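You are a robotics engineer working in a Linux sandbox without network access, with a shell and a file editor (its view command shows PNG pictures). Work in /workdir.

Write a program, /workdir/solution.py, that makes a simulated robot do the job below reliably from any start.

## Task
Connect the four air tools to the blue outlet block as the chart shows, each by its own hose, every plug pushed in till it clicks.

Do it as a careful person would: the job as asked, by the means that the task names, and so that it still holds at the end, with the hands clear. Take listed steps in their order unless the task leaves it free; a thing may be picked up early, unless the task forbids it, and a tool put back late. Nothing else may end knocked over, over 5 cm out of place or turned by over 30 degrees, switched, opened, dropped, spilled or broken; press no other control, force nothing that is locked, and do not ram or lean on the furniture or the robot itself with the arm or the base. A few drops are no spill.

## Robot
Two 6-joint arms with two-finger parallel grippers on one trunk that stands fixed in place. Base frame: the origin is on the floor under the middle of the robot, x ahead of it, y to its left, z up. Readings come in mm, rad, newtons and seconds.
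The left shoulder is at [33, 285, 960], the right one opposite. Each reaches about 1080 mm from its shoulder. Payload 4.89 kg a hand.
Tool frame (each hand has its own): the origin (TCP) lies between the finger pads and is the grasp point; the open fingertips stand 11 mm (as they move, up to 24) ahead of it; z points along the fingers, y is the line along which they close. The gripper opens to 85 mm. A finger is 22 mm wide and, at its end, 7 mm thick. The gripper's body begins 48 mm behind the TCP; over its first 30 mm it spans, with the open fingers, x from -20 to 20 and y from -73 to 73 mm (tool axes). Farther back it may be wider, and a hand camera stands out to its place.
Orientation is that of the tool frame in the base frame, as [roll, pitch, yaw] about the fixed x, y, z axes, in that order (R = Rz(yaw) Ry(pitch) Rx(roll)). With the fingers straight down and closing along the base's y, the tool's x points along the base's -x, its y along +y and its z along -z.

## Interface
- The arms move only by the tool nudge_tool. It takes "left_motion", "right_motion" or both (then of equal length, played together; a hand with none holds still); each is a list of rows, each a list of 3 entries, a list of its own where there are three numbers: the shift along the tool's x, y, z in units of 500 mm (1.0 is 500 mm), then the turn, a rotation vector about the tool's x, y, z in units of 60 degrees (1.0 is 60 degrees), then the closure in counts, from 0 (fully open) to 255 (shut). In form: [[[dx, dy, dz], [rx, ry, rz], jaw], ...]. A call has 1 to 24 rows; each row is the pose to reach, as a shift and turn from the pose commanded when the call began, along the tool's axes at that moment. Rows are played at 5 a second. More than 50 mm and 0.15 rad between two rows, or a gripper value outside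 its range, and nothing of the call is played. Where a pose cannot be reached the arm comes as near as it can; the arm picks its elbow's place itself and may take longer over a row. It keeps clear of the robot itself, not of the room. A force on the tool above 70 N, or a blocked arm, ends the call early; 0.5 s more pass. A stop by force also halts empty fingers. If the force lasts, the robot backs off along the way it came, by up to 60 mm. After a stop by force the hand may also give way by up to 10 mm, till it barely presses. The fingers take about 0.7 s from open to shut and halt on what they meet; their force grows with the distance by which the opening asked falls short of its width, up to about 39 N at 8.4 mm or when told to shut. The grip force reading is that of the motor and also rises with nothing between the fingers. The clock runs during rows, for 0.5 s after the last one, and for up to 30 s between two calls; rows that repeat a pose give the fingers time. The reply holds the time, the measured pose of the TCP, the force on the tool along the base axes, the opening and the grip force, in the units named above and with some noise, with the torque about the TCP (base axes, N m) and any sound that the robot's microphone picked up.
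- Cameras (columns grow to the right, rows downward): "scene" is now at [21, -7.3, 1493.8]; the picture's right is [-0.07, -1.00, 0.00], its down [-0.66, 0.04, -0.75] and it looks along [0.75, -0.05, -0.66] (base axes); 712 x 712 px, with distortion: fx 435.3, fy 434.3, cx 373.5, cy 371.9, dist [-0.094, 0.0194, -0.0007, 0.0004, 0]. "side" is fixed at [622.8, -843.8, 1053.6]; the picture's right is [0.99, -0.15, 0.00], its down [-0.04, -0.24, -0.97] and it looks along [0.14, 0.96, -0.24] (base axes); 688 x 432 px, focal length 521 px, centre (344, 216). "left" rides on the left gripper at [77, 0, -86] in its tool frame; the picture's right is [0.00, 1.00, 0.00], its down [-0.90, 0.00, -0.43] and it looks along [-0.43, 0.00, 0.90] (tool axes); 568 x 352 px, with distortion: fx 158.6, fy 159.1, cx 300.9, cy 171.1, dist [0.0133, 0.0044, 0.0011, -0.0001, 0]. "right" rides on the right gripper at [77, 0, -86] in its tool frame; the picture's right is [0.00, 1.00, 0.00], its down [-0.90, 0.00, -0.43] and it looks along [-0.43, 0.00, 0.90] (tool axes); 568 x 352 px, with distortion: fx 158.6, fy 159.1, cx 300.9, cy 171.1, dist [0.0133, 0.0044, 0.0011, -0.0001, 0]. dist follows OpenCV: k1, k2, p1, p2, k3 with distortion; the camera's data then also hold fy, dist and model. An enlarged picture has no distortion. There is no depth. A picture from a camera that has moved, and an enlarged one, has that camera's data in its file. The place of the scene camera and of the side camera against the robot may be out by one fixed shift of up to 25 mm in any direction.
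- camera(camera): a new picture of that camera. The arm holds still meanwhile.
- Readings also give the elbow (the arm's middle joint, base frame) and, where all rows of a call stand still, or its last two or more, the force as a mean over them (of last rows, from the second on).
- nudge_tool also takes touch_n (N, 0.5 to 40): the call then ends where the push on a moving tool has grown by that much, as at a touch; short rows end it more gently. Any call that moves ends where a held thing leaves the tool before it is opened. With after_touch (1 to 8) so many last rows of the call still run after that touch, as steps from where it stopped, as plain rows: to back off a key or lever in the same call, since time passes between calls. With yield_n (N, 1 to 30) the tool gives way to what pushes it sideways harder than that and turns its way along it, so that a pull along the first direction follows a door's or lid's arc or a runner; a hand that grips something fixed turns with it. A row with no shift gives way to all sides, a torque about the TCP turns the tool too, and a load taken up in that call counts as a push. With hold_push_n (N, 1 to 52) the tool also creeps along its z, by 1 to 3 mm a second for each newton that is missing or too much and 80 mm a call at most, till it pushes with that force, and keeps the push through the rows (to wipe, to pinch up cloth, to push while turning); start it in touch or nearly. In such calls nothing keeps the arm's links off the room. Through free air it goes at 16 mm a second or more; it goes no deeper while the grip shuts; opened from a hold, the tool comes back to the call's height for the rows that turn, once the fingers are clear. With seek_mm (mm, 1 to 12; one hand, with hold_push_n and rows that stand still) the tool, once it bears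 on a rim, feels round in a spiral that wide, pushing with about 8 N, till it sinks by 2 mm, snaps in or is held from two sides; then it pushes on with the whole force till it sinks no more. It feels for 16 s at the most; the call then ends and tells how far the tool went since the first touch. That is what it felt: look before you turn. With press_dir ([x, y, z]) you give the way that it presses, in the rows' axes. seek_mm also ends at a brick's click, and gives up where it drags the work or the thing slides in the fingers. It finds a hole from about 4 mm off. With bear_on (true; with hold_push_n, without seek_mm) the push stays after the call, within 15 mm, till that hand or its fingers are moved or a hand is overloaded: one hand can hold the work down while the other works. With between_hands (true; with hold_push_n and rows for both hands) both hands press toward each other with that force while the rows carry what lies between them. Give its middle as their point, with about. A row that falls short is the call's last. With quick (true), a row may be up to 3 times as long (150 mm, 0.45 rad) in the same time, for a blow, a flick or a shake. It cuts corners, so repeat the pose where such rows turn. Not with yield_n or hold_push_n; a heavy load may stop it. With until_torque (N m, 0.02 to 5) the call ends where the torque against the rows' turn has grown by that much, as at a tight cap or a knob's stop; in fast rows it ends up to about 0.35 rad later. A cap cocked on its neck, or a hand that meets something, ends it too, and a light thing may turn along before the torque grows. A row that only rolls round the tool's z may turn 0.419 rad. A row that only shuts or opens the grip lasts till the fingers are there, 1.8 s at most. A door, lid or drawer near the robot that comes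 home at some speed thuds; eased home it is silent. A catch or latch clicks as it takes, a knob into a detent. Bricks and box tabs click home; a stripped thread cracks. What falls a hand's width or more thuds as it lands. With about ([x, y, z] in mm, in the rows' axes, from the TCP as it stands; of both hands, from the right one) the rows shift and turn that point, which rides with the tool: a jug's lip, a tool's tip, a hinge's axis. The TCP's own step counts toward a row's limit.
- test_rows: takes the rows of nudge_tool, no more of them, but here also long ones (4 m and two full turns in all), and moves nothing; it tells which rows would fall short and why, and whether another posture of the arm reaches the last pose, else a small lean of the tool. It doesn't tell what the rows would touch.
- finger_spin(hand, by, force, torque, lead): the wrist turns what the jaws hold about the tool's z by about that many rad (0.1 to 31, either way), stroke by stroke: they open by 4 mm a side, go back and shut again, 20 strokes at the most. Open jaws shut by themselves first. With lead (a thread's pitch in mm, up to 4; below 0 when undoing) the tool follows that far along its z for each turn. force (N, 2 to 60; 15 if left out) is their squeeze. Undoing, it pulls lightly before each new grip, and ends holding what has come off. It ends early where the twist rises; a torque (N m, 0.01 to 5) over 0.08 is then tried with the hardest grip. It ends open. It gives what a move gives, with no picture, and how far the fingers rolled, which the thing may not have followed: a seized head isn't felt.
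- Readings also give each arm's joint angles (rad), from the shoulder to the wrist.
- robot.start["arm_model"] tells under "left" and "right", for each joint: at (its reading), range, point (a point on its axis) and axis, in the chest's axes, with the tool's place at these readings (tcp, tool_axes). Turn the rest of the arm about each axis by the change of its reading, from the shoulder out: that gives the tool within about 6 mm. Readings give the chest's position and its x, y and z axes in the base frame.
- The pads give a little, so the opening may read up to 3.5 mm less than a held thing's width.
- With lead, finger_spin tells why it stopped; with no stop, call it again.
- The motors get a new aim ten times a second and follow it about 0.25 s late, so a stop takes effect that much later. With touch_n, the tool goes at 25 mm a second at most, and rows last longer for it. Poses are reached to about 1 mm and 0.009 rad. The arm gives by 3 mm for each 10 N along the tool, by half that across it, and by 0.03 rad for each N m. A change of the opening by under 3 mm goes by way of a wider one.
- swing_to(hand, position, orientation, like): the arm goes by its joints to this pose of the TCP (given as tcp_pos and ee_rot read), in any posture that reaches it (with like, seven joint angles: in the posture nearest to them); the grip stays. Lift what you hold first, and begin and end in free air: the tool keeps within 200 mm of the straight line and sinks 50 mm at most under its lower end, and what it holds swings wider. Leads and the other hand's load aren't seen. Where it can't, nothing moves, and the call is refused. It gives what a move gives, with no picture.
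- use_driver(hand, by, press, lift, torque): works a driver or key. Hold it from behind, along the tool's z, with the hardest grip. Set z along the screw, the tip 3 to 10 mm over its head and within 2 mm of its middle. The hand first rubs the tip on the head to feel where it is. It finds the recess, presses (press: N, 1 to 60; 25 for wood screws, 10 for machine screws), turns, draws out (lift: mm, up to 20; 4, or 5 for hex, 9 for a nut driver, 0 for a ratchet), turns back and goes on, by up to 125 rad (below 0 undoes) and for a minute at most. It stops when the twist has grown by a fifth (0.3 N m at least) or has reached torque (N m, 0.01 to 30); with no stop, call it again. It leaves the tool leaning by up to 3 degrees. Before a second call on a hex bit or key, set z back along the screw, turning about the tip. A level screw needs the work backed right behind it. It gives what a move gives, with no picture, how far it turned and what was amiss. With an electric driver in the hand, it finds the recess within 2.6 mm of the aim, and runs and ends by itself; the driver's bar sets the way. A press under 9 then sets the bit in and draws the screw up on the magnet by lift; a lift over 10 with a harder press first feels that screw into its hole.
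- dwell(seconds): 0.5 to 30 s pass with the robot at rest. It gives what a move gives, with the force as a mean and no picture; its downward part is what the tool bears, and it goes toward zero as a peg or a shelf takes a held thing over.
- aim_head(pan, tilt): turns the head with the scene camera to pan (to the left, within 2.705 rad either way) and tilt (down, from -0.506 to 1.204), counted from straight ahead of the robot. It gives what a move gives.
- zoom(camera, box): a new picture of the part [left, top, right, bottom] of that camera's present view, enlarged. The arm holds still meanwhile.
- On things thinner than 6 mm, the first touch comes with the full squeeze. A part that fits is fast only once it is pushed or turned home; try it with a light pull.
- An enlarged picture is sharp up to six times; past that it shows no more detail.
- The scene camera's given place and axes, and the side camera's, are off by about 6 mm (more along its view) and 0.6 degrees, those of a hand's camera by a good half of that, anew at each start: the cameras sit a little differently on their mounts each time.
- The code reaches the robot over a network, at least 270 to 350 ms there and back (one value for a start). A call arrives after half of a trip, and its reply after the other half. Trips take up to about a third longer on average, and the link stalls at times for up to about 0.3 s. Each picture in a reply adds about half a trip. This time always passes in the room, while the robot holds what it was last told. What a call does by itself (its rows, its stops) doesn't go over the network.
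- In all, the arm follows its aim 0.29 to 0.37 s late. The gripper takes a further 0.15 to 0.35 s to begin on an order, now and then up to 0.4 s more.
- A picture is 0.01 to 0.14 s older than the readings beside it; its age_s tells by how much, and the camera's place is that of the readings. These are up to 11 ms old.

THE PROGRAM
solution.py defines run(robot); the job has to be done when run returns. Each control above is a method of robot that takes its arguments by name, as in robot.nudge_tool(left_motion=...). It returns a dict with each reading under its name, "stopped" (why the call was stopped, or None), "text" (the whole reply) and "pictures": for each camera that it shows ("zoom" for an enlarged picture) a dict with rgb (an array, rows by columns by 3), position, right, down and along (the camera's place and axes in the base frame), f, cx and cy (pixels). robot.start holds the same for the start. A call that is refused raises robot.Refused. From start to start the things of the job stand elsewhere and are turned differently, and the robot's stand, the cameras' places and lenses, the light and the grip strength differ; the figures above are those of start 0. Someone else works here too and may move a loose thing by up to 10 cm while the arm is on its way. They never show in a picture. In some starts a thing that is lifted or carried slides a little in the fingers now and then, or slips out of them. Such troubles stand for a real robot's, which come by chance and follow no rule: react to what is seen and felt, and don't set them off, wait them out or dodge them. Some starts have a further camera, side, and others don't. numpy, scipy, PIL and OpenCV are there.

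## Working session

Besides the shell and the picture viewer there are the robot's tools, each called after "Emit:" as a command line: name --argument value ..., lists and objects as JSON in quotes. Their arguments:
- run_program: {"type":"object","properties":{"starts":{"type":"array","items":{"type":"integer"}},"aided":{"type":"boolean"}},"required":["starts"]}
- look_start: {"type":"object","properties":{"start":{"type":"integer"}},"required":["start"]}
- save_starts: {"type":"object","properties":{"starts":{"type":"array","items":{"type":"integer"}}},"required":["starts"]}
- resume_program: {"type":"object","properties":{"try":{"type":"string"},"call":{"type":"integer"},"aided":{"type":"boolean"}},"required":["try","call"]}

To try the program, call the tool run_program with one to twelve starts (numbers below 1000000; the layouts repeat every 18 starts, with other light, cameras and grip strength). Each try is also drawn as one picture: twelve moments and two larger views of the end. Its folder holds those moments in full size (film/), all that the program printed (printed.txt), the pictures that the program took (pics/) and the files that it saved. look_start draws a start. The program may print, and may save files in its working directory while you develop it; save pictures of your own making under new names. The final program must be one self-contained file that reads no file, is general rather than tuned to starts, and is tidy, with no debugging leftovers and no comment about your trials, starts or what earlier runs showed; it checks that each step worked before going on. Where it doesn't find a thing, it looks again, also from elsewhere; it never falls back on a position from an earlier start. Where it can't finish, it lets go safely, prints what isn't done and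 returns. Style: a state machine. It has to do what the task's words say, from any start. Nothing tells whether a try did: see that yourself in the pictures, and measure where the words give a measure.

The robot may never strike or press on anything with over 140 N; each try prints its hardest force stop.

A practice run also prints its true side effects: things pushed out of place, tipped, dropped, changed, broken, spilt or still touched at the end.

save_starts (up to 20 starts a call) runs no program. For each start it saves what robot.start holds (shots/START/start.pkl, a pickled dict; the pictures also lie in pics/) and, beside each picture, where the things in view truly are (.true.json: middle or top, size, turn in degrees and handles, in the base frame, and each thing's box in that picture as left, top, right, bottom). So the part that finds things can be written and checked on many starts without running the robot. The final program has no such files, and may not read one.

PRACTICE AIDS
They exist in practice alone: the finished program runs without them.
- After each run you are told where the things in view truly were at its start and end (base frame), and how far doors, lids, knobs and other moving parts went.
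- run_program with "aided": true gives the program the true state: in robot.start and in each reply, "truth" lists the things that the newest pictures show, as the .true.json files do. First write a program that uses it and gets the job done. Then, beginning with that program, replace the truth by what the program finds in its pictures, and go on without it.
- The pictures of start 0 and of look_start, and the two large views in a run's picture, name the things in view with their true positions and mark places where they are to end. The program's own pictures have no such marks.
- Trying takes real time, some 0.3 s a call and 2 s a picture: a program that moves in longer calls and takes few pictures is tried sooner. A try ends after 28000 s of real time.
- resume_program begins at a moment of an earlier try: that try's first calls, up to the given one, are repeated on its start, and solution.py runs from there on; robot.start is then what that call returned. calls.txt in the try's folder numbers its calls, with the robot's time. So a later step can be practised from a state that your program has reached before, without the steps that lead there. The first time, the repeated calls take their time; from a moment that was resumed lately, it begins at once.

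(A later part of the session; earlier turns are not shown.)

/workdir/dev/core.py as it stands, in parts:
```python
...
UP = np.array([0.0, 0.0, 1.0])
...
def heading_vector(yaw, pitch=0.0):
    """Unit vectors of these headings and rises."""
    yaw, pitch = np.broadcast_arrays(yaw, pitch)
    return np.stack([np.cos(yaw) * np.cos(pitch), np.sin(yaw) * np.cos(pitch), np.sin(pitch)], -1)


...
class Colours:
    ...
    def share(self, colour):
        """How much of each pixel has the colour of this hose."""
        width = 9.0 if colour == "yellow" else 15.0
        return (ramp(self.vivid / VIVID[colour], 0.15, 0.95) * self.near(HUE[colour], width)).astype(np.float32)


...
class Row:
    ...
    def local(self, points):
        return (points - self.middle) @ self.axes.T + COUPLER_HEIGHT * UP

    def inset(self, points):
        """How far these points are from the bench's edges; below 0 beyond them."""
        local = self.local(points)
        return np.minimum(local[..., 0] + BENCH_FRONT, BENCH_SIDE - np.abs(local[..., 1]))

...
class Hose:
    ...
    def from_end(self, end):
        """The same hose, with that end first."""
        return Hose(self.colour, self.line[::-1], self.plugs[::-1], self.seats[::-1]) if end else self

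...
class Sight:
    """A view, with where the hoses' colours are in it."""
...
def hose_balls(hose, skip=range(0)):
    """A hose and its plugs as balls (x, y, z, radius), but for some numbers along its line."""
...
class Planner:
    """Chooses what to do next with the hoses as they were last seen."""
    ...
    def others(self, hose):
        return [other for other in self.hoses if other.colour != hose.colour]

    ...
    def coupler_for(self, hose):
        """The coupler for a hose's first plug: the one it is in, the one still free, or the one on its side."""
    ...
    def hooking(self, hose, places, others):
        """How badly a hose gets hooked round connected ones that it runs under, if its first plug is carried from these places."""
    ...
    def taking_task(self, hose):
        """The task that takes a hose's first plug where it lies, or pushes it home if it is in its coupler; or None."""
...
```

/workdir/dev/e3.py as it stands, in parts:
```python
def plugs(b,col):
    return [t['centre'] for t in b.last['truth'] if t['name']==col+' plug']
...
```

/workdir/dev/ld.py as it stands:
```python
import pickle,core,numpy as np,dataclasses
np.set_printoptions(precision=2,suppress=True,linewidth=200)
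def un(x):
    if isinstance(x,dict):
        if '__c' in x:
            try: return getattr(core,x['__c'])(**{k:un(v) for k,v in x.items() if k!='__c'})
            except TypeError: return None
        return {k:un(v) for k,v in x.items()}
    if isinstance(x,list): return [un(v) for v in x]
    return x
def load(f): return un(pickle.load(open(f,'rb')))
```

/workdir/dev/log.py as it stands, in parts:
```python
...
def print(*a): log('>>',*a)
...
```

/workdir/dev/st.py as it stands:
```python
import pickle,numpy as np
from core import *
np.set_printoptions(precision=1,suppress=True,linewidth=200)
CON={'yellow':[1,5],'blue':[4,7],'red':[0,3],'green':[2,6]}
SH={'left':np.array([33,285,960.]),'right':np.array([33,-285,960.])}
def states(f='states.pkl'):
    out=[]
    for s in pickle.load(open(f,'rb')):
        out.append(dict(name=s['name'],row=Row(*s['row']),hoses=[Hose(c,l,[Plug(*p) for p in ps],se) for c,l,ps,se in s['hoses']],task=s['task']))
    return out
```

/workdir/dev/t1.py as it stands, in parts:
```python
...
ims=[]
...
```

```bash
cd /workdir/dev; export OMP_NUM_THREADS=1; grep -h -B1 -A1 ASTRAY ../runs/018_start{90,92,101}/log.txt | cut -c1-260; python top.py 18.97:0 18.97:2:12 18.97:17 18.97:22 18.97:26
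```

```text
   c244 t489 r 1  [822.3 -94.6 769.5] e [ 0.1 -0.4 -0.2] F [-0.8  0.2 -0.2] gap 13.9   
   ASTRAY time_s: 493.1 left_tcp_pos: [560.2, 459.1, 1091.3] left_ee_rot: [3.138, -0.002, 3.14] left_force: [1.0, 0.6, 0.8] left_wrist_torque: [-0.02, 0.03, -0.01] left_finger_gap: 85.2 left_gripper_force: 0.1 
   c245 t493 r 15 {'touch_n': 6.0} [ 800.6 -104.7  826.4] e [ 40.6 -19.1  -7.3] F [-0.6 -0.2  0.6] gap 0.0 stopped in row 7 (right hand): the held thing left the tool;  
--
   c187 t362 r 1  [ 712.4 -184.6  767.2] e [ 0.8  1.1 -1.7] F [ 0.3  0.1 -0.1] gap 15.5   
   ASTRAY time_s: 365.2 left_tcp_pos: [556.9, 458.1, 1092.3] left_ee_rot: [3.14, 0.002, 3.142] left_force: [-0.7, 0.2, 0.2] left_wrist_torque: [0.03, -0.02, 0.01] left_finger_gap: 85.3 left_gripper_force: 0.0 l
   c188 t365 r 18 {'touch_n': 6.0} [ 711.8 -186.1  826.1] e [-128.8   29.    24.3] F [ 0.6  0.7 -0.7] gap 0.0 stopped in row 6 (right hand): the held thing left the tool;  
--
   c218 t442 l 1  [718.7 442.  767.4] e [-0.1  0.8  0.4] F [-0.2  0.  -0.3] gap 15.4   
   ASTRAY time_s: 445.7 left_tcp_pos: [718.5, 441.8, 819.0] left_ee_rot: [-3.14, 0.0, -1.637] left_force: [0.6, 0.0, 0.0] left_wrist_torque: [-0.02, -0.01, -0.01] left_finger_gap: 0.0 left_gripper_force: 30.4 l
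   c219 t446 l 21 {'touch_n': 6.0} [718.5 441.8 819. ] e [-20.9 171.2  18.2] F [0.6 0.  0. ] gap 0.0 stopped in row 4 (left hand): the held thing left the tool;   
```

View /workdir/dev/a.png

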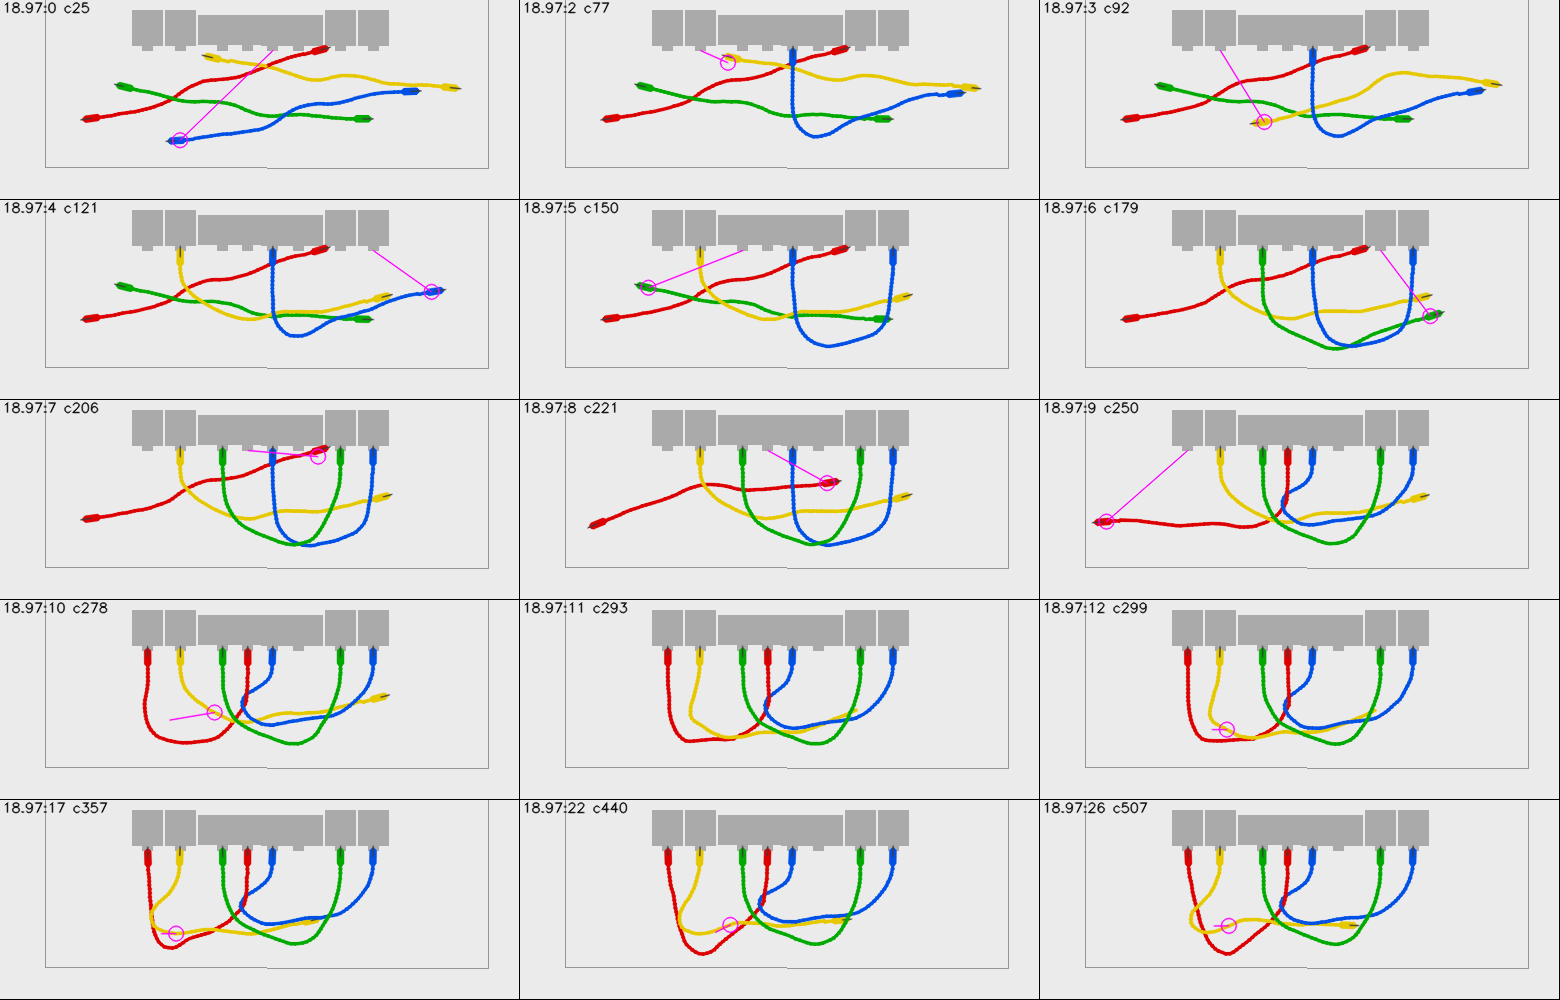

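```bash
cd /workdir/dev; export OMP_NUM_THREADS=1; cat > t27.py <<'EOF'
from st import *
import re
S=states('states2.pkl')
for s in S:
    t=s['task']
    if not t or s['name'][:2] not in('14','15','18') or 'DRAW' not in t['txt'] or s['name'].startswith('18.92'): continue
    row=s['row']; P=Planner(row,SH,CON,s['hoses'])
    ends={P.coupler_for(h):h for w in P.hoses for h in (w,w.from_end(1))}; h=ends[t['coupler']]; p=h.plugs[0]
    if row.inset(p.centre)<0: continue
    q=P.taking_task(h); hk=P.hooking(h,h.line[0],P.others(h))
    fr=np.array([heading_vector(p.yaw),heading_vector(p.yaw+math.pi/2),UP]); out=''
    for o in P.others(h):
        L=(hose_balls(o)[:,:3]-p.centre)@fr.T; L[:,2]+=p.centre[2]-row.bench
        m=(abs(L[:,0]+4)<24)&(abs(L[:,1])<30)
        if m.any(): L=L[m]; a,b=L[L[:,0].argmin()],L[L[:,0].argmax()]; out+=' %s(%.0f,%.0f,%.0f)>(%.0f,%.0f,%.0f)'%(o.colour[0],*a,*b)
    print(s['name'],'T' if h.seats[1] is not None else '-',row.local(p.centre).round().astype(int).tolist(),'q%.1f'%p.quality,'hk%.1f'%hk,'OK' if q else 'X',out)
EOF
python t27.py
```

```text
14.36:6 T [7, -133, 7] q0.6 hk0.6 X  y(-24,-8,3)>(4,-30,3)
14.36:7 T [-13, -233, 7] q0.6 hk0.3 X  b(-28,-10,44)>(5,17,43)
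14.36:9 T [-36, -218, 7] q0.6 hk0.0 X  b(-26,-11,33)>(20,14,44)
14.36:10 T [-46, 88, 7] q0.7 hk0.0 X  y(-26,-16,7)>(-6,-29,7) g(-25,-23,32)>(17,-4,44)
14.36:12 T [-77, 89, 7] q0.6 hk0.0 X  g(-28,-21,42)>(11,30,20)
14.41:4 - [-5, -115, 7] q0.8 hk0.0 X 
14.41:13 T [-4, 43, 7] q0.6 hk0.0 X 
14.41:15 T [-48, -19, 29] q0.3 hk0.0 X  b(-25,-2,31)>(16,-3,43) g(-26,-19,20)>(4,29,24)
14.41:17 T [-8, 40, 7] q0.7 hk0.0 X 
14.41:20 T [-77, -19, 27] q0.5 hk0.0 X  b(-27,-26,32)>(19,11,38)
14.43:8 - [5, -118, 7] q0.7 hk0.2 X 
14.43:9 - [-1, -104, 7] q0.7 hk0.2 X 
14.44:10 T [-73, 27, 14] q0.4 hk1.9 X  r(-25,2,33)>(20,-26,42)
14.44:11 T [-84, 52, 15] q0.5 hk1.9 X  g(-27,5,24)>(8,28,36)
14.44:12 T [-89, 140, 9] q0.6 hk3.8 X  y(-27,15,18)>(18,20,33)
14.51:5 T [-19, -180, 7] q0.7 hk0.6 X 
14.51:7 T [-5, 186, 7] q0.7 hk0.0 X 
14.51:10 T [-5, -154, 7] q0.4 hk0.6 X  g(-7,-27,43)>(8,4,44)
14.51:11 T [-23, -139, 7] q0.6 hk0.6 X  g(4,-28,43)>(19,-10,43)
15.54:6 - [6, -116, 7] q0.6 hk0.5 X 
15.54:8 T [-1, -102, 7] q0.7 hk0.6 X  y(-28,10,45)>(-18,21,45)
15.54:9 T [-65, 3, 7] q0.7 hk0.0 X  b(-26,-29,34)>(16,-20,39)
15.59:10 T [-149, 197, 7] q0.4 hk0.2 X  r(-28,13,12)>(19,-5,18)
15.60:8 T [-6, 196, 7] q0.7 hk0.0 X  r(8,29,44)>(19,23,44)
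15.61:10 T [-105, -234, 7] q0.8 hk0.8 X  b(-25,21,30)>(-16,28,34) g(-25,4,11)>(17,25,10)
15.61:13 T [-148, -114, 7] q0.5 hk0.0 X  b(-27,-11,16)>(17,-14,15) g(-26,-22,6)>(20,5,22)
15.61:14 T [-155, -79, 7] q0.6 hk0.0 X  b(-27,-13,14)>(17,-15,14) g(-26,-25,3)>(16,-28,7)
15.61:22 T [-215, 177, 117] q0.3 hk0.0 X 
15.61:28 T [-218, 179, 90] q0.3 hk0.0 X 
15.61:30 T [-224, 202, 83] q0.3 hk0.0 X 
15.61:32 T [-230, 213, 94] q0.2 hk0.0 X 
15.63:8 T [-86, -224, 7] q0.6 hk0.0 X  b(-27,-3,23)>(19,25,39)
15.69:9 T [-8, 187, 7] q0.7 hk0.0 X 
15.70:1 - [-15, -177, 7] q0.7 hk0.0 X 
15.70:10 T [-101, -188, 7] q0.4 hk0.4 X  b(-26,-6,27)>(16,1,35) g(-28,24,27)>(-23,29,30)
15.70:11 T [-115, -161, 7] q0.4 hk0.0 X  b(-28,-15,20)>(19,-10,28) g(-26,-3,16)>(6,29,30)
15.70:13 T [-130, -120, 7] q0.3 hk0.0 X  b(-27,-9,12)>(16,-13,20) g(-18,-29,11)>(19,0,17)
15.71:7 T [-47, 163, 7] q0.4 hk0.0 X  r(-21,30,36)>(17,20,36)
15.71:8 T [-85, 189, 7] q0.7 hk0.0 X  r(-28,10,34)>(12,-29,39)
18.100:11 T [-144, -43, 13] q0.2 hk0.0 X  y(-26,-16,23)>(19,5,13) g(-27,6,10)>(19,4,3)
18.100:12 T [-159, 99, 7] q0.7 hk0.4 X  y(-25,25,3)>(20,4,11) r(-24,-17,11)>(18,-26,9) g(-27,-11,14)>(-14,-28,23)
18.100:13 T [-161, -118, 9] q0.6 hk0.0 X  g(-10,-30,24)>(18,16,10)
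18.90:6 - [6, -116, 7] q0.6 hk0.5 X 
18.90:8 T [2, -104, 7] q0.7 hk0.6 X  y(-26,12,45)>(-24,15,45)
18.90:10 T [-45, -52, 7] q0.7 hk0.2 X  y(9,-30,41)>(19,-18,46) b(-28,17,39)>(-3,29,43)
18.93:8 T [-128, -90, 10] q0.7 hk0.6 X  y(-27,0,3)>(19,14,18) b(-3,-29,14)>(18,13,16) g(19,-27,13)>(20,-19,14)
18.95:4 - [-5, -116, 7] q0.7 hk0.0 X 
18.95:8 T [-58, -171, 7] q0.7 hk2.1 OK  g(-28,-25,30)>(-3,28,43)
18.95:10 T [-98, -131, 7] q0.6 hk0.6 X  g(-25,-17,20)>(17,2,32)
18.96:8 T [-4, 194, 7] q0.7 hk0.0 X  r(11,30,44)>(17,26,44)
18.97:10 T [-94, -237, 7] q0.7 hk1.2 OK  b(-28,18,33)>(-16,28,36)
18.97:12 T [-121, -156, 7] q0.4 hk0.0 X  b(-26,-11,11)>(20,-4,18) g(-27,-10,19)>(5,29,31)
18.97:14 T [-130, -148, 7] q0.3 hk0.0 X  b(-24,3,16)>(19,4,21) g(-26,-15,14)>(10,30,29)
18.97:16 T [-142, -124, 9] q0.3 hk0.0 X  b(-27,6,16)>(17,13,16) g(-9,-28,9)>(20,30,26)
18.97:17 T [-140, -101, 7] q0.6 hk0.0 X  b(-27,8,16)>(17,2,15) g(7,-28,10)>(18,-18,13)
18.97:18 T [-151, -109, 7] q0.7 hk0.0 X  b(-25,14,15)>(19,16,14) g(-9,-29,5)>(18,-2,13)
18.97:20 T [-149, -109, 7] q0.7 hk0.0 X  b(-27,13,14)>(17,14,14) g(-14,-30,4)>(18,-2,13)
18.97:21 T [-142, -127, 8] q0.5 hk0.0 X  b(-26,9,16)>(17,18,17) g(-10,-27,10)>(13,27,22)
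18.97:22 T [-139, -121, 7] q0.6 hk0.0 X  b(-27,10,15)>(17,9,16) g(-11,-30,8)>(19,10,22)
18.97:24 T [-141, -121, 7] q0.6 hk0.0 X  b(-27,9,15)>(17,10,15) g(-12,-29,9)>(19,16,22)
18.97:25 T [-143, -96, 7] q0.6 hk0.0 X  b(-27,9,14)>(17,7,14) g(11,-28,8)>(20,-21,11)
18.97:26 T [-150, -95, 7] q0.7 hk0.0 X  b(-26,10,14)>(18,16,13) g(5,-29,5)>(19,-15,9)
18.98:10 T [-42, 11, 13] q0.6 hk0.0 X  r(-27,0,37)>(19,20,43)
18.98:11 T [-40, 16, 12] q0.7 hk0.0 X  r(-26,1,40)>(19,12,45)
18.98:12 T [-94, 40, 16] q0.4 hk1.9 OK  r(-27,-11,27)>(-2,-29,35)
```

```bash
cd /workdir/dev; export OMP_NUM_THREADS=1; cat > x5.py <<'EOF'
from ld import *
from core import *
D=[d for d in load('../runs/018_start92/d.pkl') if d['kind']=='survey' and d['views']]
d=D[-1]; ims=[]
for v in d['views'][1::2]:
    s=Sight(v); im=v.rgb[...,::-1]; sh=cv2.cvtColor((s.share['blue']*255).astype(np.uint8),cv2.COLOR_GRAY2BGR); ims.append(np.hstack([im,sh])); print(im.shape,d['row'].local(v.origin))
    print('floor',s.colours.hue[20,400],s.colours.vivid[20,400],s.colours.light[20,400])
cv2.imwrite('a.png',cv2.resize(np.vstack(ims),None,fx=0.8,fy=0.8,interpolation=cv2.INTER_AREA))
import pickle; st=pickle.load(open('../shots/%s/start.pkl'%sorted(__import__('os').listdir('../shots'))[0],'rb')); print(st['arm_model']['left'])
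EOF
python x5.py | cut -c1-1500
```

```text
(351, 568, 3) [-180.23 -241.39  331.33]
floor -157.44595 0.28052542 0.51998436
(351, 568, 3) [-360.24 -344.44  289.87]
floor -125.96884 0.10685664 0.05296631
{'at': [0.19862, 0.03368, 0.0, 1.64462, 1.67831, 1.57062, 0.19844], 'range': [[-2.96706, 2.96706], [-1.65806, 1.95477], [0.0, 0.0], [0.03491, 2.86234], [-1.15192, 4.76475], [-2.96706, 2.96706], [-3.05433, 3.05433]], 'point': [[60.0, 420.0, 0.0], [32.8, 284.7, 0.0], [32.8, 284.7, 0.0], [72.6, 410.3, 424.8], [454.7, 333.4, 382.7], [429.6, 208.9, 382.7], [527.7, 189.2, 282.7]], 'axis': [[0.0, 0.0, -1.0], [0.1973, 0.9803, 0.0], [0.0, 0.0, 0.0], [0.1973, 0.9803, 0.0], [-0.1973, -0.9803, 0.0], [0.9803, -0.1973, 0.0], [0.0, 0.0001, 1.0]], 'slides': [False, False, False, False, False, False, False], 'tcp': [527.7, 189.2, 140.7], 'tool_axes': [[-1.0, 0.0002, 0.0], [0.0002, 1.0, -0.0001], [0.0, -0.0001, -1.0]]}
```

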